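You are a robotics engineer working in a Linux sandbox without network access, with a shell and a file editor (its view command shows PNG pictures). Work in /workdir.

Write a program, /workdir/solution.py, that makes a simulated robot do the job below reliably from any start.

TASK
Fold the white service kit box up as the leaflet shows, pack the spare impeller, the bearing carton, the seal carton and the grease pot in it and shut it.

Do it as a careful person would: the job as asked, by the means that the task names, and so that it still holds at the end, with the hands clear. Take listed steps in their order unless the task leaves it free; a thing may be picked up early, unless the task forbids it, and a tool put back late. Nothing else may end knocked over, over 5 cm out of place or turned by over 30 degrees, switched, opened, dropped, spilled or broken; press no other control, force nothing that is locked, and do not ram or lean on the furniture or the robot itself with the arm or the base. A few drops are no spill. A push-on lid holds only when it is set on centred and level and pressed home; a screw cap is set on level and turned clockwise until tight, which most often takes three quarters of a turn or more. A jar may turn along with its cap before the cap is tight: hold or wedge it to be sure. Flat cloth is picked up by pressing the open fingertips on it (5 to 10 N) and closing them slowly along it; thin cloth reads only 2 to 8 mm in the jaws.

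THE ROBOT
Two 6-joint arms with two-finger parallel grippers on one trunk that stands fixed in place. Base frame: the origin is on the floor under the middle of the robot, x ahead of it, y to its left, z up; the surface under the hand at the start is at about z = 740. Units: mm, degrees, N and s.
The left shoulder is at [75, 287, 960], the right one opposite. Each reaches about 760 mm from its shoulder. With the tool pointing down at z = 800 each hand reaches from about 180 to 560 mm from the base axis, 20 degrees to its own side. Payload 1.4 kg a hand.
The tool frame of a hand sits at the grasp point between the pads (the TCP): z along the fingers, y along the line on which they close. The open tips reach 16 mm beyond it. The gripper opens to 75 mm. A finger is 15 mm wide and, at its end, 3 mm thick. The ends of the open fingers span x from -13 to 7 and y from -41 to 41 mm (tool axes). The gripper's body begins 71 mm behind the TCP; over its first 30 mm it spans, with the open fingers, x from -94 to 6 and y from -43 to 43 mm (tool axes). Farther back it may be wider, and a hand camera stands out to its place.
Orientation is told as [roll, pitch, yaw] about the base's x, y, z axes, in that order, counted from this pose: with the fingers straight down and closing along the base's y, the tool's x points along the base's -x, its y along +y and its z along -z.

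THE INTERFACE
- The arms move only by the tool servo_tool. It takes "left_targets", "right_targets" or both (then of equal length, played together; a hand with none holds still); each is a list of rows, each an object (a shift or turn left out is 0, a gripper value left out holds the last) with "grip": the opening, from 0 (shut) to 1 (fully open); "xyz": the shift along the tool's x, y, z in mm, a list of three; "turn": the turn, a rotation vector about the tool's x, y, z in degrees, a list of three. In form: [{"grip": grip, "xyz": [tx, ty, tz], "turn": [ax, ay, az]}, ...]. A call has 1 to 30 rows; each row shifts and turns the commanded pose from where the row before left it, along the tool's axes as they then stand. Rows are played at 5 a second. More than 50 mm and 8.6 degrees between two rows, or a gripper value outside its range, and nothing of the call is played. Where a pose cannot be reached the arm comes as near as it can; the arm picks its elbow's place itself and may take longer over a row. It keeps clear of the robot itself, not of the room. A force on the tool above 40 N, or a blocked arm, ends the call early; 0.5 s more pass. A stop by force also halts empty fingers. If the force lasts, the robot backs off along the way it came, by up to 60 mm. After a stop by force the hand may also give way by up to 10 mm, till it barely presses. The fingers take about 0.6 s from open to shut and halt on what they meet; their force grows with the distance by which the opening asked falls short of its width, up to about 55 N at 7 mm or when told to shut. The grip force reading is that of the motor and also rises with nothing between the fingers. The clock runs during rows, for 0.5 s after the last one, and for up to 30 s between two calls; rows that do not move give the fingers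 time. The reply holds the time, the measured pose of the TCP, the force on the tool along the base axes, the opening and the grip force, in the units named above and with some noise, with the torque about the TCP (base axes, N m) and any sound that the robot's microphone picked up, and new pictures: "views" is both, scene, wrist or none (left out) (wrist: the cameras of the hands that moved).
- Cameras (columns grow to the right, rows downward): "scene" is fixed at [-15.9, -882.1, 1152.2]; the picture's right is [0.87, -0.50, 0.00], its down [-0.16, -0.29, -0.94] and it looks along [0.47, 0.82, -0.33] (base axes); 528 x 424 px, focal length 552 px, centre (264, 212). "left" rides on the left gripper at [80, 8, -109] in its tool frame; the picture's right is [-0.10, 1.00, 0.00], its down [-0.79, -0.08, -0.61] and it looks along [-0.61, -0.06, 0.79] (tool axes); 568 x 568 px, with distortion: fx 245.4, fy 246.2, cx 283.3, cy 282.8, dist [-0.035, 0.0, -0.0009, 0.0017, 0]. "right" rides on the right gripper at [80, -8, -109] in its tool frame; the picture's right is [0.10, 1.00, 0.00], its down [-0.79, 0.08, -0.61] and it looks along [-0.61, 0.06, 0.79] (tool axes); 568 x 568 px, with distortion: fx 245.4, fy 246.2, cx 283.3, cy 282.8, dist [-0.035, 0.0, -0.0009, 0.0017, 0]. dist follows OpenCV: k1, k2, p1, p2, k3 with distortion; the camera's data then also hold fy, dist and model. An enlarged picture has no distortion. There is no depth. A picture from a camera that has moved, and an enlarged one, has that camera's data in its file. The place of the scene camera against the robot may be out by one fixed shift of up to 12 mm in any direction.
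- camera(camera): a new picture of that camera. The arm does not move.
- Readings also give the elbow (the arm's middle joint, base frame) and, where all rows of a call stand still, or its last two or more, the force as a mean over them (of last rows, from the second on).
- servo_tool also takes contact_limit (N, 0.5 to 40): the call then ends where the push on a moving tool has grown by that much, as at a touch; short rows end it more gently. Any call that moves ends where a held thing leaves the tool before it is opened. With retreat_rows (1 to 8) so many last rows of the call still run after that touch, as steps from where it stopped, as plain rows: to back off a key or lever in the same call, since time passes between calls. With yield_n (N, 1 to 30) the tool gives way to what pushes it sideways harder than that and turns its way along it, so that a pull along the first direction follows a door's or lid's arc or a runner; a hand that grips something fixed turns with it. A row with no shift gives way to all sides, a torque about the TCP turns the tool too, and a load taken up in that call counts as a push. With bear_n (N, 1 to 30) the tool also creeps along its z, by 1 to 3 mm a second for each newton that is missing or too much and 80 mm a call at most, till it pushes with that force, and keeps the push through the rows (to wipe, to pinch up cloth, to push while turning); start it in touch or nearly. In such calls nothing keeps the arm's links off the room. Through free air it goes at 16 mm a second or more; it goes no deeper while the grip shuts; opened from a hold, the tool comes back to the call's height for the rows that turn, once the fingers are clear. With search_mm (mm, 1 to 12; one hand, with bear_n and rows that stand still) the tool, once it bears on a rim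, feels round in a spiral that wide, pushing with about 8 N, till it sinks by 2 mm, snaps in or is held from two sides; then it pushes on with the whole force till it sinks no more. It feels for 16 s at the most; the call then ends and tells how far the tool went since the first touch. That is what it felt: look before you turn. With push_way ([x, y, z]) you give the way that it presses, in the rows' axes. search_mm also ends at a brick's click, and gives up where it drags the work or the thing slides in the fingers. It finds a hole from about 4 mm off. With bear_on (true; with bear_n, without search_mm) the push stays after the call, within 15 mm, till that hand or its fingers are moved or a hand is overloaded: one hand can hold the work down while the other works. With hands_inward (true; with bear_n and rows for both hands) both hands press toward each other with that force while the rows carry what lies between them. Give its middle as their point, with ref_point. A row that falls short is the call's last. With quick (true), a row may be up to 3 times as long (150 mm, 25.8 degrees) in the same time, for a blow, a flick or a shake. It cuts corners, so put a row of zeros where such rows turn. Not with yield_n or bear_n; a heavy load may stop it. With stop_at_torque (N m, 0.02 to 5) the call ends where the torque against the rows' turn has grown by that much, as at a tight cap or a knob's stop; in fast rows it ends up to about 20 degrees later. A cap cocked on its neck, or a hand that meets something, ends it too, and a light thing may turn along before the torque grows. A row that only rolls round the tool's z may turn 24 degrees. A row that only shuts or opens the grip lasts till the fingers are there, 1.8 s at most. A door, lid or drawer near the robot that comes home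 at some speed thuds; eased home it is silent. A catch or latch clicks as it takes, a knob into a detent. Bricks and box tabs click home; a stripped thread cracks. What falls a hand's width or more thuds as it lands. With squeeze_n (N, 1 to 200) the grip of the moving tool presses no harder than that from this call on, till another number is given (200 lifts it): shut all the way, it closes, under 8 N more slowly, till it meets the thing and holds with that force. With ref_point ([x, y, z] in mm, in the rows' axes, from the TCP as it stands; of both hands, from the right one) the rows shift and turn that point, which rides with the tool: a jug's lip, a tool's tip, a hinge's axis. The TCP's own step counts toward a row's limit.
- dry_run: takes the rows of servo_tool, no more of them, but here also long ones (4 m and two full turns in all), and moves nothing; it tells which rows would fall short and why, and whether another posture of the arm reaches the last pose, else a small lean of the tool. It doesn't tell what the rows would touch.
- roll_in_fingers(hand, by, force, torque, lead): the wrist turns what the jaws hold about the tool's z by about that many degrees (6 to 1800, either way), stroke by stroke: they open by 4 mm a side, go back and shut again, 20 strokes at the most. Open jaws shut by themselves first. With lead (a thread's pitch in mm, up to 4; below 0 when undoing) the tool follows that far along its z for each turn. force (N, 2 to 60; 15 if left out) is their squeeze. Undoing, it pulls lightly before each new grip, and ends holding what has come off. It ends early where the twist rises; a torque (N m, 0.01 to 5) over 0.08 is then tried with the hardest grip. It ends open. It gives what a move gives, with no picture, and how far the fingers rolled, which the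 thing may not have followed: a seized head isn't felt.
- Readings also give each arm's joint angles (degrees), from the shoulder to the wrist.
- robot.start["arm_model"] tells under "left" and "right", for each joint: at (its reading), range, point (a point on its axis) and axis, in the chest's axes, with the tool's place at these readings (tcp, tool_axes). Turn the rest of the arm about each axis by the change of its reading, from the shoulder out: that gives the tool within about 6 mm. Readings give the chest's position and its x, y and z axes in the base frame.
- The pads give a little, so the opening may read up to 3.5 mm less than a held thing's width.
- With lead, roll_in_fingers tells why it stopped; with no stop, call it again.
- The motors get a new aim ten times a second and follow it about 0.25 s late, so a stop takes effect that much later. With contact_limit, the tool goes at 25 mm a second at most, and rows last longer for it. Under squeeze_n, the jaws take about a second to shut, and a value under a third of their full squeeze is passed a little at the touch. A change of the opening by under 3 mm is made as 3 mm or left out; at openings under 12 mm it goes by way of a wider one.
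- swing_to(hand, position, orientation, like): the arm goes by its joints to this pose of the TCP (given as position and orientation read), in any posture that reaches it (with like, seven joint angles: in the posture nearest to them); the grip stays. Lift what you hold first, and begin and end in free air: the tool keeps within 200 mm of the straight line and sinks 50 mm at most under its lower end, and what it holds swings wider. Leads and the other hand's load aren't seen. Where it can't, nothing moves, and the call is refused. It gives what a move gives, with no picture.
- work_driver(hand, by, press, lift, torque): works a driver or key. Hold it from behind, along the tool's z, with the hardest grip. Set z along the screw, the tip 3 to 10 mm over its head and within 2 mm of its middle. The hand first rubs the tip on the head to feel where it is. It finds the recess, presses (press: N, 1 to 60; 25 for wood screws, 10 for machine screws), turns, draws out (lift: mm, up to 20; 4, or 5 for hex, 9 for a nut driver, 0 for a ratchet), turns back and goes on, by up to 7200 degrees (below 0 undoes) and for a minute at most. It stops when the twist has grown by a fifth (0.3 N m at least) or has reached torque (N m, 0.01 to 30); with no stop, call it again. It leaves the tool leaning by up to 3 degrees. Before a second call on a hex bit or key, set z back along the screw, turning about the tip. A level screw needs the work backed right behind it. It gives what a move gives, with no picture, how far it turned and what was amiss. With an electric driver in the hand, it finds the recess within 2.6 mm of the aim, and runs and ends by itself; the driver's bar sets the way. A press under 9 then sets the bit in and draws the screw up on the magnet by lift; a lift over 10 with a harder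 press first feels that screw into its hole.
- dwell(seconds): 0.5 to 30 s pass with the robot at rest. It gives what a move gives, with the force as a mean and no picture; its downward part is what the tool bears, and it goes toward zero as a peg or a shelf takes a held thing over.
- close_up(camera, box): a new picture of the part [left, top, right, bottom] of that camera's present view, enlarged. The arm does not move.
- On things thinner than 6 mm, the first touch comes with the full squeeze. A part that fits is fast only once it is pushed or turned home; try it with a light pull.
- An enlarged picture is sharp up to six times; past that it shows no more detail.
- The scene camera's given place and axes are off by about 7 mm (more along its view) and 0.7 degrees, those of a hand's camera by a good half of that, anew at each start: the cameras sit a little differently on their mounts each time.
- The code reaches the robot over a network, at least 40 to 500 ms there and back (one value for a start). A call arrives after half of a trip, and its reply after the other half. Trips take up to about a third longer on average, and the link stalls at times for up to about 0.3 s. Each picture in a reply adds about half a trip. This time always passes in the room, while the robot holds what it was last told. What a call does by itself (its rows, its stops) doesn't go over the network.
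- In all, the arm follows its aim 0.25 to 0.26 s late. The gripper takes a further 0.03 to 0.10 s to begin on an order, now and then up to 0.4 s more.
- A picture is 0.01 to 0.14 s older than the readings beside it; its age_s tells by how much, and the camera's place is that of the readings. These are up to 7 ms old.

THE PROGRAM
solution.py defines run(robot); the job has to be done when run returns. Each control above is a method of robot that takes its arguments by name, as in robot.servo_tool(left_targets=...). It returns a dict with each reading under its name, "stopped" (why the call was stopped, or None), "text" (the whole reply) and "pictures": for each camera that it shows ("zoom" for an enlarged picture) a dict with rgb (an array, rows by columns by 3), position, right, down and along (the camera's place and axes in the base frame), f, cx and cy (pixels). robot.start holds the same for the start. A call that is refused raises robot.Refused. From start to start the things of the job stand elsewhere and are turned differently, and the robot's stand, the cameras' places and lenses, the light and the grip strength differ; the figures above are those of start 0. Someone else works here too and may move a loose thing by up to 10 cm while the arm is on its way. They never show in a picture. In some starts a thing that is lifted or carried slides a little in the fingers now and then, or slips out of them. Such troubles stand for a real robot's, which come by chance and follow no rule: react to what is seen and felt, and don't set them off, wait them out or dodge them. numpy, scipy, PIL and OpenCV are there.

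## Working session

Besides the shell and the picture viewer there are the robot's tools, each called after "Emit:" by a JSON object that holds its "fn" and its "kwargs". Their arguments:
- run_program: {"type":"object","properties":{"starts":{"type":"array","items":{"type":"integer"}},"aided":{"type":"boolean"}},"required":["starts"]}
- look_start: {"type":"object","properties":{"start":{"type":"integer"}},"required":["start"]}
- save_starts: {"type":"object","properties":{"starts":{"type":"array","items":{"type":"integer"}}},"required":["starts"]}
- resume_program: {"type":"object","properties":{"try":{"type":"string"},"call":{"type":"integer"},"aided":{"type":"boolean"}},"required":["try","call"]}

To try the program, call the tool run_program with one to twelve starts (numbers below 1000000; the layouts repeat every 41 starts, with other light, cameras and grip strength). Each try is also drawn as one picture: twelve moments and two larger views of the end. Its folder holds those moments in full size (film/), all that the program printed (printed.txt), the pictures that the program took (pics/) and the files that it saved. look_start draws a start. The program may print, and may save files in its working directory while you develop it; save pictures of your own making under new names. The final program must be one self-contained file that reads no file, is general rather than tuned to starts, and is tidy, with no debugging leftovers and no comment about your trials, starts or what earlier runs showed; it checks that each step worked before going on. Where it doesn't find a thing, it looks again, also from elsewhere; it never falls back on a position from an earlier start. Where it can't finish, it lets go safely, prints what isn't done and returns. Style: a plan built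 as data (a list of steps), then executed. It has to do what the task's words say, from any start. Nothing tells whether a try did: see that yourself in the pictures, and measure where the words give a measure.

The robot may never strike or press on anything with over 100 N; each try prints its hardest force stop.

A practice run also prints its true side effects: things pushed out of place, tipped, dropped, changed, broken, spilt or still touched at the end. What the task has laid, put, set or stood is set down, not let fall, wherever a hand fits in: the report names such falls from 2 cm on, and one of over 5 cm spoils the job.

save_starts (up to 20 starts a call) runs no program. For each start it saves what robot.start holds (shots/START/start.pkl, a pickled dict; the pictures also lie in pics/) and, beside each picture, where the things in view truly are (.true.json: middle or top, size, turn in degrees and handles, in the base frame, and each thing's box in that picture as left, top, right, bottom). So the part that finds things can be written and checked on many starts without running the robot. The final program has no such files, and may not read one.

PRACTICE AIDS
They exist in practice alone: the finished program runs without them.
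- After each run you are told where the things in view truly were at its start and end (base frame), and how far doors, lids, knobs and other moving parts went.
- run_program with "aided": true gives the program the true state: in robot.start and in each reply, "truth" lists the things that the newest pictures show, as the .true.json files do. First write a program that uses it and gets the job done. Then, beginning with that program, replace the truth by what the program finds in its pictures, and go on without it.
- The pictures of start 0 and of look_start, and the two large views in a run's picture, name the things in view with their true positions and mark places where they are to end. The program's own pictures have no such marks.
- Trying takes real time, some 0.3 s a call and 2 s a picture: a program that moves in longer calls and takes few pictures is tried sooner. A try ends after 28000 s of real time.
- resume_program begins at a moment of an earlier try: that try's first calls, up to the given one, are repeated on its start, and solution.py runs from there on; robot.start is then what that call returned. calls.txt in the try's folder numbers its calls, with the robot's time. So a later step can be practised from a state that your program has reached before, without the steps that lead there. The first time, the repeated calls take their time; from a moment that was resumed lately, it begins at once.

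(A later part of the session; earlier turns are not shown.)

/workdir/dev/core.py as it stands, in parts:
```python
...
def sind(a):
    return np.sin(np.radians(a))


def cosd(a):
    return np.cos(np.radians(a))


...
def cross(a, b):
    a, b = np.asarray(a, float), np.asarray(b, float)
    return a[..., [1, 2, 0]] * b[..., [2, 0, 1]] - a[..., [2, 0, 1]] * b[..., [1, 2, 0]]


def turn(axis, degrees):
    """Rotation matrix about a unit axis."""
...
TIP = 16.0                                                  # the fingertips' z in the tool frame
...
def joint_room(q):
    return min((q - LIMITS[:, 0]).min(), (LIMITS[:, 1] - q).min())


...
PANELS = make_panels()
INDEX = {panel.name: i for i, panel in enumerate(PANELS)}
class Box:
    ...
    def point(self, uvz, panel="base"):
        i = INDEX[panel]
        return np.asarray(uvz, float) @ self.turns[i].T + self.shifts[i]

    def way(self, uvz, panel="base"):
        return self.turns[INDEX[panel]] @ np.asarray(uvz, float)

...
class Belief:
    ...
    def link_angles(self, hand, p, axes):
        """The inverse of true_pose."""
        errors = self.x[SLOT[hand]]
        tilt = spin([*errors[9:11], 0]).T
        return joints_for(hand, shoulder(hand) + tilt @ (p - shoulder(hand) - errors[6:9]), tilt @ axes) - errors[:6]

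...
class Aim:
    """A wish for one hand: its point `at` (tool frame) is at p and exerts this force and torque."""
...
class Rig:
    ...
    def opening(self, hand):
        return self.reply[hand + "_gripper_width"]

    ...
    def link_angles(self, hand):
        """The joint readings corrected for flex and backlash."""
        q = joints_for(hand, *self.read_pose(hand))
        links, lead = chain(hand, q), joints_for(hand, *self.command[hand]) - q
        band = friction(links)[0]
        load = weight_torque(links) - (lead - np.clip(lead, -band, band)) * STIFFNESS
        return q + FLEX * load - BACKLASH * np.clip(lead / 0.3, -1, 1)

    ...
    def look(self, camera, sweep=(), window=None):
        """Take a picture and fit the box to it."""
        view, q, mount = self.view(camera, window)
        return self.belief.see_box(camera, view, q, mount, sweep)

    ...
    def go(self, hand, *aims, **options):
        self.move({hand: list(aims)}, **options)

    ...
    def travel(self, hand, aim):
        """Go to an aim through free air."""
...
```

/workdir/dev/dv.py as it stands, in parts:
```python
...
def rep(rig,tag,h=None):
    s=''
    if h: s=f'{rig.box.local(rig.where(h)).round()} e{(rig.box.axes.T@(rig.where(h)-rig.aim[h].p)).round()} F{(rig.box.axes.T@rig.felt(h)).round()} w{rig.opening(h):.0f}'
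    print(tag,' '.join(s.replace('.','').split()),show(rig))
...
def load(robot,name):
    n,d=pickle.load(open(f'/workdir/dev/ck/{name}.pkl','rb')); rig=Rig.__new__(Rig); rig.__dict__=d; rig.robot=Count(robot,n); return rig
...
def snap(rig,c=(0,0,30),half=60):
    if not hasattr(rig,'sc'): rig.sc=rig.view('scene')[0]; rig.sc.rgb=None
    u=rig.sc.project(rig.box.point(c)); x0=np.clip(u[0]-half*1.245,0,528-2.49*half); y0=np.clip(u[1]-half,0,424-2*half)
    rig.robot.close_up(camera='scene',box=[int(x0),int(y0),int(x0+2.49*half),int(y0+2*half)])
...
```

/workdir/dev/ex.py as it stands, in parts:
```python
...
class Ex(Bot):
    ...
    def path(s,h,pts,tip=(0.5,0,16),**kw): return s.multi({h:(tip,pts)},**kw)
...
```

```bash
cd /workdir && cat src/p3_motion.py dev/dv.py dev/e10.py
```

```text
# --------------------------------------------------------------------------- moving

@dataclass
class Aim:
    """A wish for one hand: its point `at` (tool frame) is at p and exerts this force and torque."""
    p: np.ndarray
    axes: np.ndarray
    opening: float
    at: np.ndarray = field(default_factory=lambda: TIP * Z)
    force: np.ndarray = field(default_factory=lambda: np.zeros(3))
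    torque: np.ndarray = field(default_factory=lambda: np.zeros(3))
    clamp: bool = False     # the fingers are told to shut; `opening` is what they are expected to hold

    @property
    def tcp(self):
        return self.p - self.axes @ self.at

    def shifted(self, by):
        return replace(self, p=self.p + by)

    def toward(self, other, share):
        def mix(name):
            return getattr(self, name) + (getattr(other, name) - getattr(self, name)) * share
        axes = self.axes @ spin(rotvec(self.axes.T @ other.axes) * share)
        return Aim(mix("p"), axes, mix("opening"), mix("at"), mix("force"), mix("torque"), other.clamp)


def other(hand):
    return HANDS[1 - HANDS.index(hand)]


class Rig:
    """The robot with what is believed about it: moves are wished in true coordinates."""

    def __init__(self, robot):
        self.robot, self.reply, self.belief = robot, robot.start, Belief()
        self.command, self.wished, self.heading, self.aim, self.grip = {}, {}, {}, {}, {}
        self.adrift = set()     # hands whose commanded pose is known only roughly
        for hand in HANDS:
            self.forget_command(hand)
            self.grip[hand] = FULL_OPENING

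    @property
    def box(self):
        return self.belief.box

    # readings

    def read_pose(self, hand):
        angles = Rotation.from_euler("xyz", self.reply[hand + "_orientation"], degrees=True)
        return np.array(self.reply[hand + "_position"], float), angles.as_matrix() @ DOWN

    def opening(self, hand):
        return self.reply[hand + "_gripper_width"]

    def felt(self, hand):
        """The force with which the tool pushes on its surroundings."""
        return -np.array(self.reply[hand + "_wrist_force"], float)

    def link_angles(self, hand):
        """The joint readings corrected for flex and backlash."""
        q = joints_for(hand, *self.read_pose(hand))
        links, lead = chain(hand, q), joints_for(hand, *self.command[hand]) - q
        band = friction(links)[0]
        load = weight_torque(links) - (lead - np.clip(lead, -band, band)) * STIFFNESS
        return q + FLEX * load - BACKLASH * np.clip(lead / 0.3, -1, 1)

    def pose(self, hand):
        return self.belief.true_pose(hand, self.link_angles(hand))

    def where(self, hand, at=None):
        p, axes = self.pose(hand)
        return p + axes @ (self.aim[hand].at if at is None else at)

    def here(self, hand):
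        """An aim for the pose that the hand has now, without any force."""
        return Aim(self.where(hand), self.pose(hand)[1], self.opening(hand), self.aim[hand].at, clamp=self.aim[hand].clamp)

    def capsules(self, hand):
        return arm_capsules(hand, self.link_angles(hand) + self.belief.x[SLOT[hand]][:6], self.opening(hand))

    # pictures

    def view(self, camera, window=None, picture=None):
        """A picture with its true camera pose, the link angles and the camera's stated mount."""
        if picture is None and window is None:
            picture = self.robot.camera(camera=camera)["pictures"][camera]
        elif picture is None:
            picture = self.robot.close_up(camera=camera, box=[int(c) for c in window])["pictures"]["zoom"]
        view = View(picture)
        view.hidden = [np.concatenate(part) for part in zip(*map(self.capsules, HANDS))]
        p, axes = (np.zeros(3), np.eye(3)) if camera == "scene" else self.read_pose(camera)
        q = None if camera == "scene" else self.link_angles(camera)
        mount = axes.T @ (view.eye - p), axes.T @ view.axes
        view.eye, view.axes = self.belief.camera(camera, q, mount, self.belief.x)
        return view, q, mount

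    def look(self, camera, sweep=(), window=None):
        """Take a picture and fit the box to it."""
        view, q, mount = self.view(camera, window)
        return self.belief.see_box(camera, view, q, mount, sweep)

    def look_at_fingers(self, hand):
        view, _, mount = self.view(hand, (170, 130, 400, 360))
        return self.belief.see_fingers(hand, view, mount)

    # commands

    def forget_command(self, hand):
        """The robot has made the measured pose the commanded one."""
        self.command[hand] = self.read_pose(hand)
        self.wished[hand], self.heading[hand] = joints_for(hand, *self.command[hand]), np.zeros(6)
        clamp = hand in self.aim and self.aim[hand].clamp
        p, axes = self.pose(hand)
        self.aim[hand] = Aim(p + axes[:, 2] * TIP, axes, self.opening(hand), clamp=clamp)

    def command_for(self, hand, aim):
        """The pose to command so that the soft, sticky joints bring the tool to the aim."""
        q = self.belief.link_angles(hand, aim.tcp, aim.axes)
        links = chain(hand, q)
        push = cross(links[2], aim.p - links[3]) @ aim.force / 1000 + links[2] @ aim.torque
        self.heading[hand] = np.clip(self.heading[hand] + (q - self.wished[hand]) / 0.15, -1, 1)
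        self.wished[hand] = q
        band, bias = friction(links)
        lead = band * self.heading[hand] - bias + push / STIFFNESS
        q = q - FLEX * (weight_torque(links) - push) + BACKLASH * np.clip(lead / 0.3, -1, 1) + lead
        if joint_room(q) < -3:
            raise Trouble(f"the {hand} arm can't reach {aim.p.round()}")
        return chain(hand, np.clip(q, LIMITS[:, 0] + 0.3, LIMITS[:, 1] - 0.3))[:2]

    def move(self, paths, step=10.0, swing=4.0, rest=0, rows_per_call=30, **options):
        """Lead hands through lists of aims, with at most `step` mm and `swing` degrees to a row."""
        saved = dict(self.wished), dict(self.heading)
        poses = {hand: [] for hand in paths}
        last = dict(self.aim)
        try:
            for stage in zip(*paths.values()):
                count = 1
                for hand, aim in zip(paths, stage):
                    before = last[hand]
                    count = max(count, norm(aim.tcp - before.tcp) / step, norm(aim.force - before.force) / 5,
                                norm(rotvec(before.axes.T @ aim.axes)) / swing, abs(aim.opening - before.opening) / 25)
                count = int(np.ceil(count - 1e-3))
                for hand, aim in zip(paths, stage):
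                    between = [last[hand].toward(aim, k / count) for k in range(1, count + 1)]
                    poses[hand] += [(*self.command_for(hand, a), 0 if a.clamp else a.opening) for a in between]
                    last[hand] = aim
        except Trouble:
            self.wished, self.heading = saved
            raise
        self.aim = last
        self.play({hand: path + path[-1:] * rest for hand, path in poses.items()}, rows_per_call, **options)

    def play(self, poses, rows_per_call, **options):
        """Send commanded poses as rows, split where they lie too far apart."""
        rows = {hand: [] for hand in poses}
        for stage in zip(*poses.values()):
            steps = {hand: (p - self.command[hand][0], rotvec(self.command[hand][1].T @ axes))
                     for hand, (p, axes, _) in zip(poses, stage)}
            count = int(max(max(norm(shift) / 49, norm(angle) / 8.5) for shift, angle in steps.values())) + 1
            for hand, (p, axes, grip) in zip(poses, stage):
                (shift, angle), now = steps[hand], self.command[hand][1]
                for _ in range(count):
                    row = {"xyz": (now.T @ shift / count).tolist(), "turn": (angle / count).tolist()}
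                    if abs(grip - self.grip[hand]) > 0.05:
                        row["grip"], self.grip[hand] = float(np.clip(grip / FULL_OPENING, 0, 1)), grip
                    rows[hand].append(row)
                    now = now @ spin(angle / count)
                self.command[hand] = p, axes
        for first in range(0, len(rows[hand]), rows_per_call):
            targets = {hand + "_targets": part[first:first + rows_per_call] for hand, part in rows.items()}
            self.reply = self.robot.servo_tool(**targets, **options)
            short = "short" in self.reply["text"]
            if self.reply["stopped"] or short:
                for hand in poses if short else HANDS:
                    self.forget_command(hand)
                    self.adrift.add(hand)
                    self.grip[hand] = -1
                raise Trouble(self.reply["stopped"] or "a move fell short")

    def go(self, hand, *aims, **options):
        self.move({hand: list(aims)}, **options)

    # travel through free air

    def room(self, hand, q, opening, others, box, floor=30):
        """How far the arm at these angles keeps from the robot, the table, the box and the leaflet."""
        segments, radii = arm_capsules(hand, q, opening)
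        shares = np.linspace(0, 1, 5)[:, None, None]
        points = (segments[:, 0] + (segments[:, 1] - segments[:, 0]) * shares).reshape(-1, 3)
        sizes = np.tile(radii, 5)
        leaflet = np.maximum(0.9 * (575 + 0.45 * (points[:, 2] - TABLE) - points[:, 0]), points[:, 2] - 1020)
        return min(body_room(segments, radii),
                   (segment_gaps(segments, others[0]) - radii[:, None] - others[1]).min() - 10,
                   (points[:, 2] - sizes).min() - TABLE - floor + 20,
                   (np.maximum(leaflet, abs(points[:, 1]) - 380) - sizes).min() + 20,
                   (box.distance(points) - sizes).min(), 4 * joint_room(q) + 10)

    def route(self, hand, start, goal, opening):
        """Joint angles that lead from start to goal clear of everything."""
        others, box = self.capsules(other(hand)), self.box
        ends = [self.room(hand, q, opening, others, box) - 2 for q in (start, goal)]

        def clear(a, b):
            for share in np.linspace(0, 1, int(abs(b - a).max() / 2.5) + 2):
                q = a + (b - a) * share
                need = min(22, *(max(room, -15) + abs(q - end).max() * 0.6 for room, end in zip(ends, (start, goal))))
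                if self.room(hand, q, opening, others, box) < need:
                    return False
            return True

        def raised(q, by):
            p, axes = chain(hand, q)[:2]
            return np.clip(joints_for(hand, p + by * Z, axes), LIMITS[:, 0] + 5, LIMITS[:, 1] - 5)

        if clear(start, goal):
            return [start, goal]
        random = np.random.default_rng(0)
        for attempt in range(150):
            lift, scatter = (30, 70, 120, 180)[attempt % 4], min(attempt // 4, 6) * np.array([4, 2, 2, 4, 4, 6])
            path = [start] + [raised(q + random.normal(size=6) * scatter, lift) for q in (start, goal)] + [goal]
            if all(clear(a, b) for a, b in zip(path, path[1:])):
                return path
        raise Trouble(f"no free way for the {hand} arm")

    def travel(self, hand, aim):
        """Go to an aim through free air."""
        offsets = self.belief.x[SLOT[hand]][:6]
        if hand in self.adrift:
            self.forget_command(hand)
            self.reply = self.robot.swing_to(hand=hand, position=self.reply[hand + "_position"],
                                             orientation=self.reply[hand + "_orientation"])
            self.adrift.discard(hand)
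        start, goal = (self.belief.link_angles(hand, a.tcp, a.axes) for a in (self.aim[hand], aim))
        path = self.route(hand, start + offsets, goal + offsets, max(aim.opening, self.opening(hand)))
        aims = []
        for a, b in zip(path, path[1:]):
            count = int(abs(b - a).max() / 5) + 1
            for k in range(1, count + 1):
                p, axes = self.belief.true_pose(hand, a + (b - a) * k / count - offsets)
                aims.append(replace(aim, p=p + axes @ aim.at, axes=axes))
        self.go(hand, *aims[:-1], aims[-1].toward(aim, 1), step=45, swing=8, rest=1)
"""development helpers: counting robot, checkpoints, truth printing, overlays"""
import sys,pickle,os; sys.path.insert(0,'/workdir/dev')
from core import *
import core
np.set_printoptions(precision=1,suppress=True,linewidth=170)
SH={'':'box','right side':'RS','left side':'LS','right front ear':'RFE','left front ear':'LFE','right back ear':'RBE','left back ear':'LBE','front wall':'FW','wall top':'WT','inner wall':'IW','back wall':'BW','lid':'LID','lid flap':'FL','right lid wing':'RW','left lid wing':'LW'}
PN={'RS':'right side','LS':'left side','RFE':'right front ear','LFE':'left front ear','RBE':'right back ear','LBE':'left back ear','FW':'front wall','WT':'wall top','IW':'inner wall','BW':'back wall','LID':'lid','FL':'flap','RW':'right wing','LW':'left wing'}
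def angles(r):
    o={}
    for t in r.get('truth',[]):
        n=t['name'][22:]
        if t['name'].startswith('white') and n in SH: o[SH[n]]=t['now'] if 'now' in t else (*[int(c) for c in t['centre']],int(t['yaw']),t['tilt'])
    return o
class Count:
    def __init__(s,robot,n=0): s._r=robot; s.n=n; s.start=robot.start; s.Refused=robot.Refused; s.last=robot.start; s.shown={}
    def __getattr__(s,k):
        f=getattr(s._r,k)
        def g(**kw):
            s.n+=1; r=f(**kw); s.last=r
            if r.get('stopped') or (k=='servo_tool' and 'short' in r['text']): print('ODD',s.n,r.get('stopped'),[l for l in r['text'].split('\n') if 'short' in l])
            snd=[l for l in r.get('text','').split('\n') if any(w in l for w in ('click','thud','crack','sound','heard'))]
            if snd: print('SOUND',s.n,snd)
            return r
        return g
def show(rig,only=None):
    a=angles(rig.robot.last); old=rig.robot.shown; o=' '.join(f'{k}={v}'.replace(' ','') if k=='box' else f'{k}={v:.0f}' for k,v in sorted(a.items()) if (v!=old.get(k) if k=='box' else abs(v-old.get(k,0))>.9))
    old.update({k:v for k,v in a.items() if k=='box' or abs(v-old.get(k,0))>.9}); return o
def rep(rig,tag,h=None):
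    s=''
    if h: s=f'{rig.box.local(rig.where(h)).round()} e{(rig.box.axes.T@(rig.where(h)-rig.aim[h].p)).round()} F{(rig.box.axes.T@rig.felt(h)).round()} w{rig.opening(h):.0f}'
    print(tag,' '.join(s.replace('.','').split()),show(rig))
def save(rig,name):
    d={k:v for k,v in rig.__dict__.items() if k!='robot'}; d['reply']={k:v for k,v in rig.reply.items() if k!='pictures'}
    pickle.dump((rig.robot.n,d),open(f'/workdir/dev/ck/{name}.pkl','wb')); print('CK',name,os.path.basename(os.getcwd()),'call',rig.robot.n,'t',rig.reply['time'])
def load(robot,name):
    n,d=pickle.load(open(f'/workdir/dev/ck/{name}.pkl','rb')); rig=Rig.__new__(Rig); rig.__dict__=d; rig.robot=Count(robot,n); return rig
def fresh(robot):
    rig=Rig(Count(robot)); t=[t for t in robot.start['truth'] if t['name']=='white service kit box'][0]; rig.belief.x[PLACE]=*t['centre'][:2],t['yaw']; return rig
def snap(rig,c=(0,0,30),half=60):
    if not hasattr(rig,'sc'): rig.sc=rig.view('scene')[0]; rig.sc.rgb=None
    u=rig.sc.project(rig.box.point(c)); x0=np.clip(u[0]-half*1.245,0,528-2.49*half); y0=np.clip(u[1]-half,0,424-2*half)
    rig.robot.close_up(camera='scene',box=[int(x0),int(y0),int(x0+2.49*half),int(y0+2*half)])
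_see=Belief.see_box; NV=[0]
def see(self,name,view,q,mount,sweep=()):
    r=_see(self,name,view,q,mount,sweep); im=cv2.resize(np.clip(view.rgb[...,::-1],0,255).astype(np.uint8),None,fx=1.5,fy=1.5)
    if hasattr(view,'marks'):
        for u,g in zip(view.project(view.marks[0]),view.marks[1]): cv2.circle(im,tuple(int(c*1.5+.75) for c in u),1,(0,200,0) if g else (0,0,255),-1)
    os.makedirs('fit',exist_ok=True); NV[0]+=1; cv2.imwrite(f'fit/{NV[0]:03d}_{name}{"" if r else "_X"}.jpg',im); return r
Belief.see_box=see
def park(rig,h): rig.travel(h,Aim(np.array([290,-400.*side_of(h),930]),turn(Z,-15*side_of(h))@DOWN,75))
def calibrate(rig,h):
    s=side_of(h); c=rig.box.point([0,30,0])
    for k,(az,tilt,roll,d) in enumerate(((0,10,0,40),(-60,25,20,-10),(60,25,-25,20),(0,40,0,30),(80,15,25,-20))):
        out=unit((c-shoulder(h))*[1,1,0]); R=turn(cross(out,Z),tilt)@turn(out,roll*s)@tool_axes(-Z,turn(Z,az*s)@-out)
        rig.travel(h,Aim(c-out*(d+30)+Z*100,R,75))
        if k==0: rig.look_at_fingers(h)
        if not rig.look(h): print('look failed',h,k)
import sys; sys.path.insert(0,'/workdir/dev')
from dv import *
def run(robot):
    rig=fresh(robot)
    park(rig,'left'); calibrate(rig,'right'); park(rig,'right'); calibrate(rig,'left'); print(rig.belief.x[:34],rig.box.place); save(rig,'cal0')
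    h='left'; B=rig.box
    a=Aim(B.point([40,-40,30]),tool_axes([.15,-.15,-1],np.array([-1,1.,0])),0); rig.travel(h,a); rep(rig,'above',h)
    for z in (8,5,3,1,-1): rig.go(h,replace(a,p=B.point([40,-40,z]))); rep(rig,f'z{z}',h)
    a=replace(a,p=B.point([40,-40,3]),force=-8*Z); rig.go(h,a); rep(rig,'8N',h)
    for f in (2,3,4,5,6):
        rig.go(h,replace(a,force=-8*Z+f*Y)); rep(rig,f' drag{f}',h)
    rig.go(h,replace(rig.here(h),force=-8*Z)); a=rig.aim[h]
    for F in (10,14,18,22,26):
        try: rig.go(h,replace(a,force=-F*Z),rest=8)
        except Trouble: pass
        rep(rig,f'{F}N lag {norm(rig.command[h][0]-rig.read_pose(h)[0]):.0f}',h)
        if rig.adrift: break
    rig.go(h,replace(a,force=0*Z),replace(a,force=0*Z).shifted(60*Z)); rep(rig,'up',h)
    rig.travel(h,rig.aim[h].shifted(30*Z)); rep(rig,'resync',h); print(rig.reply['text'][:100])
```

View /workdir/start0/pics/000_scene.png

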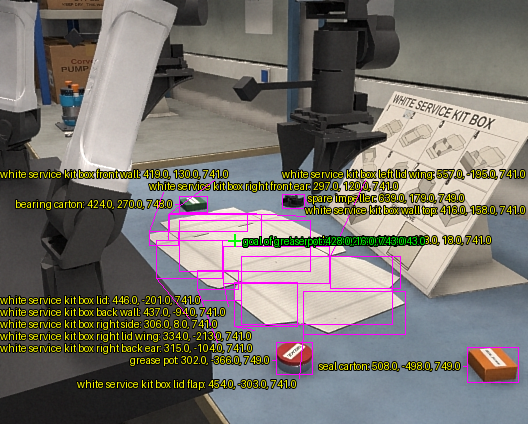

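```bash
cd /workdir && ls runs/019_start0 runs/019_start0/* view pics start0/pics; cat runs/019_start0/printed.txt | tail -40; cat shots/0/pics/000_scene.true.json | head -c 6000
```

```text
runs/019_start0/calls.txt
runs/019_start0/film.png
runs/019_start0/printed.txt
runs/019_start0/solution.py

pics:

runs/019_start0:
calls.txt
film
film.png
fit
pics
printed.txt
solution.py

runs/019_start0/film:
00_0s.png
01_6s.png
02_23s.png
03_30s.png
04_35s.png
05_44s.png
06_58s.png
07_64s.png
08_69s.png
09_74s.png
10_85s.png
11_86s.png

runs/019_start0/fit:
001_right.jpg
002_right.jpg
003_right.jpg
004_right.jpg
005_right.jpg
006_left.jpg
007_left.jpg
008_left.jpg
009_left.jpg
010_left.jpg

runs/019_start0/pics:
000_left.json
000_left.png
000_right.json
000_right.png
000_scene.json
000_scene.png
004_zoom.json
004_zoom.png
005_right.json
005_right.png
007_right.json
007_right.png
010_right.json
010_right.png
012_right.json
012_right.png
015_right.json
015_right.png
020_zoom.json
020_zoom.png
022_left.json
022_left.png
024_left.json
024_left.png
027_left.json
027_left.png
029_left.json
029_left.png
032_left.json
032_left.png

start0/pics:
000_left.json
000_left.png
000_right.json
000_right.png
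000_scene.json
000_scene.png

view:
a.png
b.png
leaf.png
scenes0.png
scenes1.png
[-0.2  0.2 -0.1 -0.6 -0.6 -2.8 -0.5 -0.1 -1.   0.5 -1.1 -2.2  1.   2.4 -0.1 -0.1  0.2 -0.7 -0.2 -0.3  0.7 -1.7  2.4  0.5 -0.  -1.5 -0.4 -0.6  7.9  0.8 -5.4  0.1 -0.3
  0. ] [ 427.6   20.5 -175.7]
CK cal0 019_start0 call 25 t 52.1
above [ 38 -41 30] e[-2 -1 0] F[-1 1 -0] w0 box=(428,18,741,-175,0)
z8 [ 40 -42 8] e[-0 -2 -0] F[-0 -1 -1] w0 
z5 [ 39 -41 5] e[-1 -1 0] F[ 0 -0 -1] w0 
z3 [ 39 -41 3] e[-1 -1 -0] F[ 0 -0 -0] w0 
z1 [ 39 -41 3] e[-1 -1 2] F[ 0 1 -4] w0 
z-1 [ 39 -41 3] e[-1 -1 4] F[-1 1 -5] w0 
8N [ 38 -41 3] e[-2 -1 -0] F[ 2 -1 -4] w0 
 drag2 [ 39 -42 3] e[-1 -2 -0] F[ 1 -2 -6] w0 
 drag3 [ 40 -45 3] e[-0 -5 -0] F[ 2 -2 -4] w0 box=(427,20,741,-175,0)
 drag4 [ 41 -50 3] e[ 1 -10 -0] F[ 2 -3 -5] w0 box=(425,23,742,-175,0)
 drag5 [ 45 -59 2] e[ 5 -19 -1] F[ 2 -3 -3] w0 box=(423,28,741,-175,0)
 drag6 [ 46 -63 2] e[ 6 -23 -1] F[ 2 -4 -7] w0 box=(422,31,741,-175,0)
10N lag 31 [ 45 -63 2] e[-1 -0 -0] F[ 1 -1 -10] w0 
14N lag 42 [ 44 -63 3] e[-1 -0 0] F[ 2 -1 -12] w0 
18N lag 52 [ 44 -63 2] e[-1 0 0] F[ 1 -1 -16] w0 
22N lag 63 [ 44 -62 3] e[-1 1 0] F[ 1 -2 -20] w0 
26N lag 72 [ 46 -63 2] e[ 0 -0 -0] F[ 2 -2 -24] w0 
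up [ 44 -63 65] e[-1 -0 2] F[-1 -0 1] w0 
resync [ 44 -64 96] e[-2 -1 4] F[-0 0 1] w0 
time: 86.0
left_position: [375.1, 80.4, 855.1]
left_orientation: [2.8, -7.7, -41.4]
left_wrist_force
{"time_s": 0.0, "things": [{"name": "white service kit box", "centre": [428.0, 18.0, 741.0], "size": [193.0, 173.0, 3.0], "yaw": -175.0, "tilt": 0, "foot_top_z": [740.0, 743.0], "box": [179, 220, 310, 271]}, {"name": "spare impeller", "centre": [639.0, 179.0, 749.0], "size": [54.0, 54.0, 18.0], "yaw": 109.0, "tilt": 0, "foot_top_z": [740.0, 758.0], "box": [282, 194, 304, 208]}, {"name": "white service kit box inside", "top": [428.0, 16.0, 743.0], "size": [166.0, 136.0], "yaw": -175.0}, {"name": "bearing carton", "centre": [424.0, 270.0, 748.0], "size": [50.0, 50.0, 17.0], "yaw": -92.0, "tilt": 0, "foot_top_z": [740.0, 757.0], "box": [179, 196, 207, 212]}, {"name": "seal carton", "centre": [508.0, -498.0, 749.0], "size": [42.0, 42.0, 19.0], "yaw": -111.0, "tilt": 0, "foot_top_z": [740.0, 759.0], "box": [467, 347, 518, 382]}, {"name": "grease pot", "centre": [302.0, -366.0, 749.0], "size": [45.0, 45.0, 18.0], "yaw": -155.0, "tilt": 0, "foot_top_z": [740.0, 758.0], "box": [276, 342, 312, 374]}, {"name": "white service kit box right lid wing", "centre": [334.0, -213.0, 741.0], "handles": [[320.0, -226.0, 741.0]], "moves": "turns", "axis": [-0.08, 1.0, 0.0], "pivot": [354.0, -208.0, 741.0], "now": 0.0, "shut_open": [90.0, 0.0], "box": [234, 282, 297, 326]}, {"name": "white service kit box lid", "centre": [446.0, -201.0, 741.0], "moves": "turns", "axis": [-1.0, -0.08, 0.0], "pivot": [439.0, -119.0, 741.0], "now": 0.0, "shut_open": [90.0, 0.0], "box": [241, 256, 392, 324]}, {"name": "white service kit box lid flap", "centre": [454.0, -303.0, 741.0], "handles": [[455.0, -317.0, 741.0]], "moves":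 "turns", "axis": [-1.0, -0.08, 0.0], "pivot": [452.0, -282.0, 741.0], "now": 0.0, "shut_open": [90.0, 0.0], "box": [303, 291, 405, 334]}, {"name": "white service kit box right back ear", "centre": [315.0, -104.0, 741.0], "handles": [[321.0, -125.0, 741.0]], "moves": "turns", "axis": [-1.0, -0.08, 0.0], "pivot": [312.0, -75.0, 741.0], "now": 0.0, "shut_open": [90.0, 0.0], "box": [197, 270, 238, 289]}, {"name": "white service kit box right front ear", "centre": [297.0, 120.0, 741.0], "handles": [[299.0, 143.0, 741.0]], "moves": "turns", "axis": [1.0, 0.08, 0.0], "pivot": [299.0, 91.0, 741.0], "now": -0.0, "shut_open": [90.0, 0.0], "box": [149, 231, 178, 245]}, {"name": "white service kit box back wall", "centre": [437.0, -94.0, 741.0], "moves": "turns", "axis": [-1.0, -0.08, 0.0], "pivot": [435.0, -69.0, 741.0], "now": -0.0, "shut_open": [90.0, 0.0], "box": [223, 246, 329, 283]}, {"name": "white service kit box right side", "centre": [306.0, 8.0, 741.0], "moves": "turns", "axis": [-0.08, 1.0, 0.0], "pivot": [332.0, 10.0, 741.0], "now": 0.0, "shut_open": [90.0, 0.0], "box": [156, 240, 222, 278]}, {"name": "white service kit box left lid wing", "centre": [557.0, -195.0, 741.0], "handles": [[573.0, -206.0, 741.0]], "moves": "turns", "axis": [0.08, -1.0, 0.0], "pivot": [537.0, -194.0, 741.0], "now": 0.0, "shut_open": [90.0, 0.0], "box": [330, 256, 400, 288]}, {"name": "white service kit box front wall", "centre": [419.0, 130.0, 741.0], "moves": "turns", "axis": [1.0, 0.08, 0.0], "pivot": [421.0, 104.0, 741.0], "now": -0.0, "shut_open": [90.0, 0.0], "box": [168, 214, 261, 240]}, {"name": "white service kit box wall top", "centre": [416.0, 158.0, 741.0], "moves": "turns", "axis": [1.0, 0.08, 0.0], "pivot": [417.0, 155.0, 741.0], "now": -0.0, "shut_open": [90.0, 0.0], "box": [169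, 213, 247, 231]}]}
```

View /workdir/view/leaf.png

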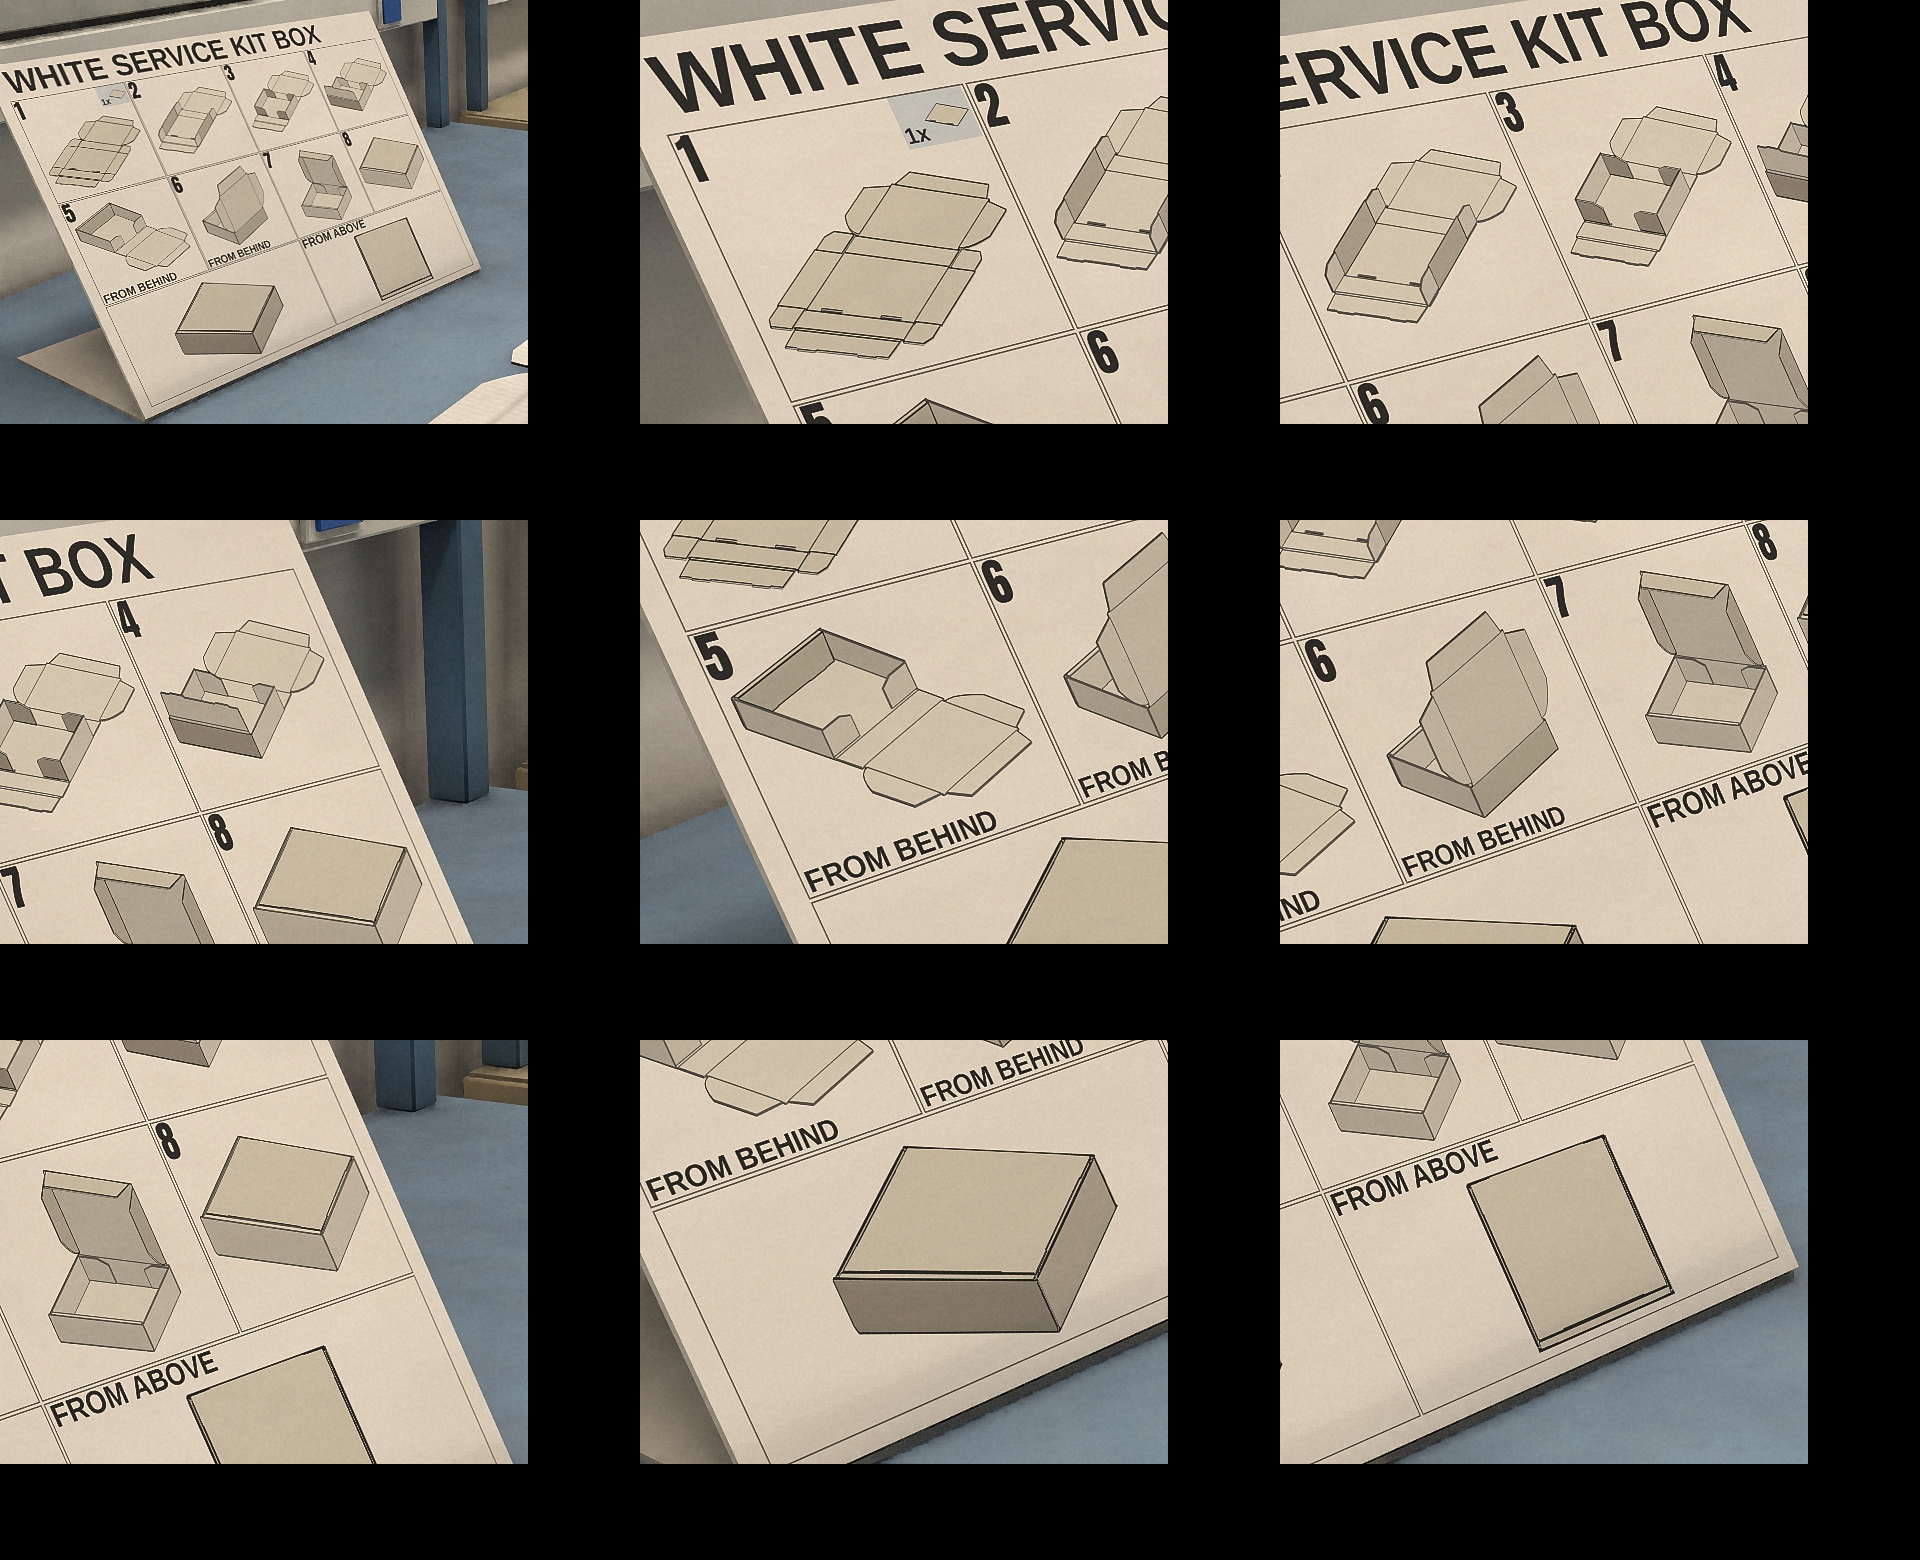

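View /workdir/runs/019_start0/film.png

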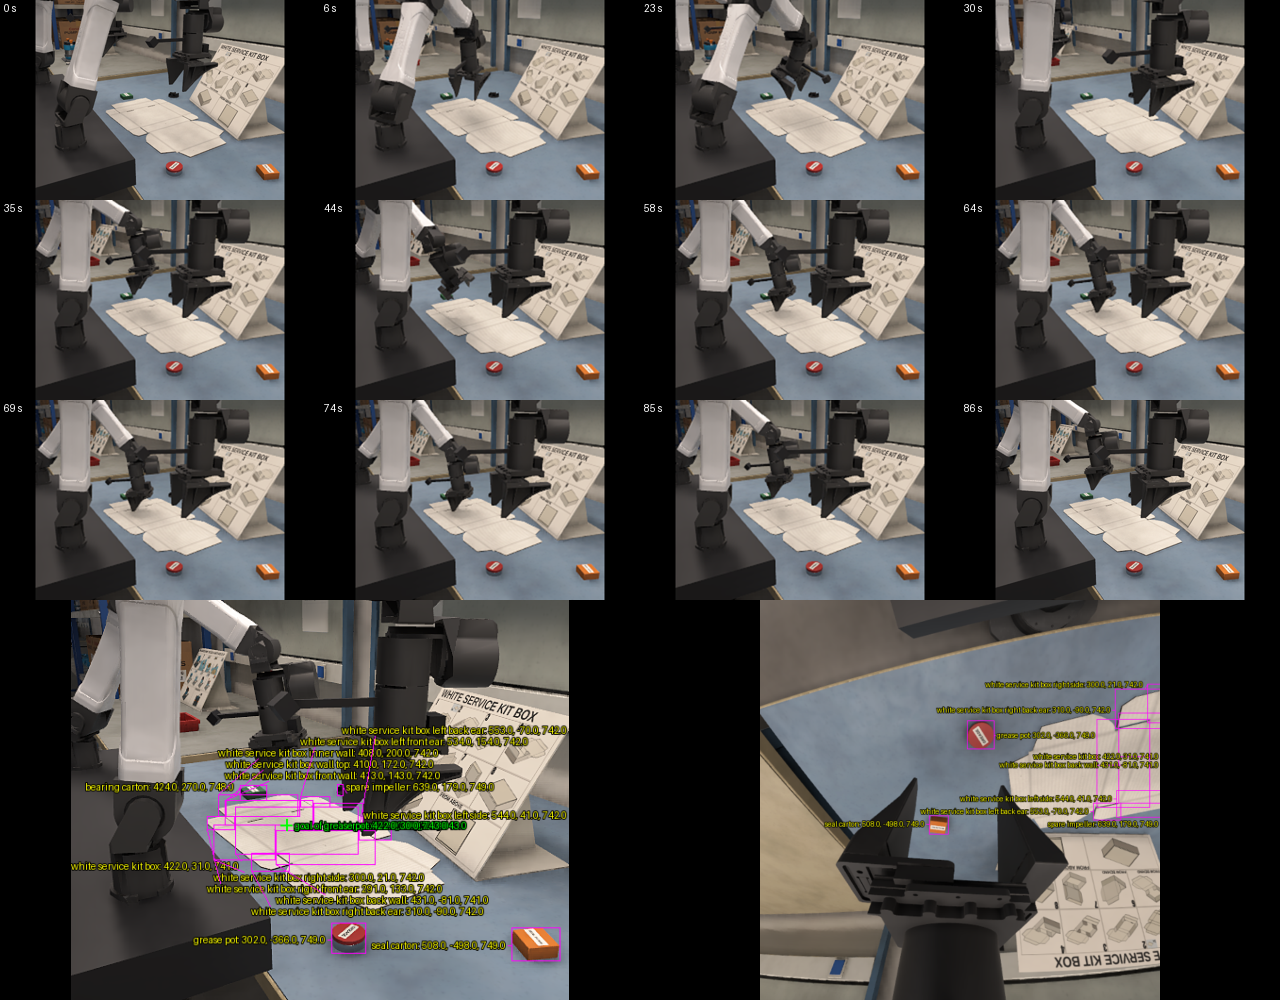

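```bash
cd /workdir && cat >> dev/dv.py <<'EOF'
def straddle(B,name,along,d,phi,w,sgn,lean=0,press=0,lift=0,z=0,clamp=False):
    """inner fingertip d inside the crease of `name`, hand rolled inward by phi; sgn=+1: tool y points outward"""
    P=PANELS[INDEX[name]]; o,a,n=(B.way(v,P.parent) for v in (P.out,P.axis,Z)); h=B.point(P.hinge,P.parent)+a*along+n*1.5
    y=o*cosd(phi)+n*sind(phi); zt=o*sind(phi)-n*cosd(phi); R=np.c_[cross(sgn*y,zt),sgn*y,zt]@turn(Y,lean)
    x=0.5+np.clip(-np.sign(R[2,0])*abs(lean),-5.5,5.5)
    at=np.array([x,-sgn*(w/2+np.clip(1.5+phi/3,0,3)),TIP]); F=-zt*lift
    return Aim(h-o*d+n*z,R,w,at,-n*press+F,cross(y*w/1000,F),clamp)
def best_sgn(rig,h,f):
    return max((1,-1),key=lambda s:min(joint_room(rig.belief.link_angles(h,a.tcp,a.axes)) for a in f(s)))
EOF
cat > dev/e11.py <<'EOF'
import sys; sys.path.insert(0,'/workdir/dev')
from dv import *
def run(robot):
    rig=load(robot,'cal0'); h='left'; B=rig.box; n='right side'; al=0
    for s in (1,-1):
        for phi in (0,20,35): a=straddle(B,n,al,19,phi,74,s); print(s,phi,rig.belief.link_angles(h,a.tcp,a.axes).round())
    s=best_sgn(rig,h,lambda s:[straddle(B,n,al,19,p,74,s) for p in (0,)])
    S=lambda phi,w,**k: straddle(B,n,al,18,phi,w,s,**k)
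    rig.travel(h,S(-2,75,z=25)); rig.look(h); B=rig.box; rig.go(h,S(-2,75,z=3),rest=1); rep(rig,'near',h); snap(rig,(120,0,20))
    rig.go(h,S(-3,75,press=22),rest=1); rep(rig,'press',h)
    rig.go(h,S(-3,69,press=22,clamp=True),rest=5,squeeze_n=11); rep(rig,'squeeze',h); print(rig.reply['left_finger_force']); snap(rig,(120,0,20))
    for phi in (0,3,6,10,14,18,22,26):
        w=rig.opening(h)
        rig.go(h,S(phi,w,press=26,lift=min(6,phi+1),clamp=True),swing=2,rest=1); rep(rig,f'phi{phi}',h)
        if phi in (10,26): snap(rig,(120,0,20))
    rig.go(h,S(20,75,press=5),S(10,75,z=50),rest=1,squeeze_n=200); rep(rig,'off',h)
EOF
cp dev/e11.py solution.py
```

```text
(no output)
```

Emit:
{"fn": "resume_program", "kwargs": {"try": "019_start0", "call": 25, "aided": true}}

```text
start 0: the program ran to its end; ended at 77 s after 19 calls; force stops 0; side effects: none; picture: runs/020_start0/film.png
truly, at the start (base frame, mm): white service kit box middle [428.0, 18.0, 741.0], turned -175.0 degrees; spare impeller middle [639.0, 179.0, 749.0], turned 109.0 degrees; white service kit box inside top [428.0, 16.0, 743.0], turned -175.0 degrees; bearing carton middle [424.0, 270.0, 748.0], turned -92.0 degrees; seal carton middle [508.0, -498.0, 749.0], turned -111.0 degrees; grease pot middle [302.0, -366.0, 749.0], turned -155.0 degrees; white service kit box right lid wing middle [334.0, -213.0, 741.0], turned to 0.0 degrees (shut 90.0, open 0.0); white service kit box lid middle [446.0, -201.0, 741.0], turned to 0.0 degrees (shut 90.0, open 0.0); white service kit box lid flap middle [454.0, -303.0, 741.0], turned to 0.0 degrees (shut 90.0, open 0.0); white service kit box right back ear middle [315.0, -104.0, 741.0], turned to 0.0 degrees (shut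 90.0, open 0.0); white service kit box right front ear middle [297.0, 120.0, 741.0], turned to -0.0 degrees (shut 90.0, open 0.0); white service kit box back wall middle [437.0, -94.0, 741.0], turned to -0.0 degrees (shut 90.0, open 0.0); white service kit box right side middle [306.0, 8.0, 741.0], turned to 0.0 degrees (shut 90.0, open 0.0); white service kit box left lid wing middle [557.0, -195.0, 741.0], turned to 0.0 degrees (shut 90.0, open 0.0); white service kit box front wall middle [419.0, 130.0, 741.0], turned to -0.0 degrees (shut 90.0, open 0.0); white service kit box wall top middle [416.0, 158.0, 741.0], turned to -0.0 degrees (shut 90.0, open 0.0)
truly, at the end (base frame, mm): white service kit box middle [424.0, 16.0, 741.0], turned -175.0 degrees; spare impeller middle [639.0, 179.0, 749.0], turned 109.0 degrees; white service kit box inside top [424.0, 14.0, 743.0], turned -175.0 degrees; bearing carton middle [424.0, 270.0, 748.0], turned -92.0 degrees; seal carton middle [508.0, -498.0, 749.0], turned -111.0 degrees; grease pot middle [302.0, -366.0, 749.0], turned -155.0 degrees; white service kit box right side middle [302.0, 5.0, 744.0], turned to 6.1 degrees (shut 90.0, open 0.0); white service kit box right front ear middle [293.0, 118.0, 744.0], turned to 0.1 degrees (shut 90.0, open 0.0); white service kit box right back ear middle [312.0, -106.0, 744.0], turned to 0.1 degrees (shut 90.0, open 0.0); white service kit box front wall middle [414.0, 128.0, 742.0], turned to 0.1 degrees (shut 90.0, open 0.0); white service kit box back wall middle [433.0, -96.0, 741.0], turned to 0.0 degrees (shut 90.0, open 0.0); white service kit box wall top middle [412.0, 157.0, 742.0], turned to -0.0 degrees (shut 90.0, open 0.0); white service kit box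 inner wall middle [409.0, 185.0, 742.0], turned to -0.0 degrees (shut 90.0, open 0.0); white service kit box right lid wing middle [331.0, -215.0, 742.0], turned to 0.1 degrees (shut 90.0, open 0.0); white service kit box left side middle [545.0, 26.0, 742.0], turned to 0.0 degrees (shut 90.0, open 0.0); white service kit box lid middle [442.0, -203.0, 741.0], turned to -0.0 degrees (shut 90.0, open 0.0)
truly, parts that move: white service kit box right lid wing turns from 90 (shut) to 0 (open) degrees: 0 at the start, 0 to 0.1 on the way, 0.1 at the end; white service kit box lid turns from 90 (shut) to 0 (open) degrees: 0 at the start, -0.1 to 0 on the way, -0 at the end; white service kit box lid flap turns from 90 (shut) to 0 (open) degrees: 0 at the start, 0 to 0 on the way, 0 at the end; white service kit box right back ear turns from 90 (shut) to 0 (open) degrees: 0 at the start, 0 to 0.1 on the way, 0.1 at the end; white service kit box right front ear turns from 90 (shut) to 0 (open) degrees: -0 at the start, -0 to 0.1 on the way, 0.1 at the end; white service kit box back wall turns from 90 (shut) to 0 (open) degrees: -0 at the start, -0 to 0.1 on the way, 0 at the end; white service kit box right side turns from 90 (shut) to 0 (open) degrees: 0 at the start, 0 to 22.2 on the way, 6.1 at the end; white service kit box left lid wing turns from 90 (shut) to 0 (open) degrees: 0 at the start, 0 to 0 on the way, 0 at the end
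1 0 [ 45.  35. 114.  32.  90. 142.]
1 20 [ 38.  45.  94.  57.  76. 133.]
1 35 [ 34.  58.  74.  78.  69. 125.]
-1 0 [ 53.  46.  92.  43.  89. -30.]
-1 20 [ 46.  58.  70.  66.  74. -39.]
-1 35 [ 42.  74.  41.  92.  65. -47.]
near [80 0 6] e[1 0 0] F[ 0 -0 -1] w75 box=(428,18,741,-175,0)
press [82 -3 1] e[ 3 -3 -2] F[ 4 -2 -27] w75 
squeeze [81 -1 2] e[ 2 -1 -1] F[ -1 1 -23] w65 box=(426,17,741,-175,0)
14.5
phi0 [81 -1 2] e[ 3 -1 -1] F[ -2 0 -26] w65 RS=4
phi3 [81 -1 2] e[ 2 -1 -1] F[ -1 -0 -23] w65 RS=8
phi6 [80 -1 1] e[ 2 -1 -2] F[ -1 1 -22] w64 RS=12
phi10 [81 -2 1] e[ 2 -2 -2] F[ -3 1 -21] w64 RS=17
phi14 [81 -2 1] e[ 3 -2 -2] F[ -3 1 -21] w64 RS=22
phi18 [75 -1 -3] e[-4 -1 -6] F[ 0 1 -19] w43 RS=6
phi22 [75 -0 -4] e[-3 -0 -7] F[ -1 1 -19] w14 box=(423,16,741,-175,0)
phi26 [84 -0 -2] e[ 6 -0 -5] F[ -4 2 -22] w0 box=(421,15,741,-175,0)
off [76 0 53] e[-2 0 0] F[ 2 -1 1] w75 box=(424,16,741,-175,0)
```

```bash
cd /workdir && cat dev/mont.py; ls runs/020_start0/pics | grep png | tr '\n' ' '; python3 dev/mont.py 020_start0 zoom 0:4 2
```

```text
import sys,glob,cv2,numpy as np
run=sorted(glob.glob('/workdir/runs/*'))[-1] if len(sys.argv)<2 or sys.argv[1]=='-' else glob.glob(f'/workdir/runs/{sys.argv[1]}*')[0]
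pat=sys.argv[2] if len(sys.argv)>2 else 'zoom'
f=sorted(x for p in pat.split(',') for x in glob.glob(f'{run}/pics/*{p}*.png'))
if len(sys.argv)>3: f=eval('f['+sys.argv[3]+']') if ':' in sys.argv[3] else [f[int(i)] for i in sys.argv[3].split(',')]
w=int(sys.argv[4]) if len(sys.argv)>4 else 400; nc=min(len(f),max(1,1600//w))
ims=[]
for x in f:
    a=cv2.imread(x); s=min(w/a.shape[1],w*.85/a.shape[0]); a=cv2.resize(a,None,fx=s,fy=s,interpolation=cv2.INTER_AREA); c=np.zeros((int(w*.85)+1,w,3),np.uint8); c[:a.shape[0],:a.shape[1]]=a; cv2.putText(c,x.split('/')[-1][:-4],(3,14),0,.45,(0,255,255)); ims.append(c)
ims+=[ims[0]*0]*(-len(ims)%nc)
cv2.imwrite('/workdir/view/a.png',np.vstack([np.hstack(ims[i:i+nc]) for i in range(0,len(ims),nc)])); print(run,len(f))
033_left.png 035_left.png 038_scene.png 039_zoom.png 042_zoom.png 048_zoom.png 054_zoom.png /workdir/runs/020_start0 4
```

```bash
cd /workdir && python3 dev/mont.py 020_start0 zoom 0:4 400
```

```text
/workdir/runs/020_start0 4
```

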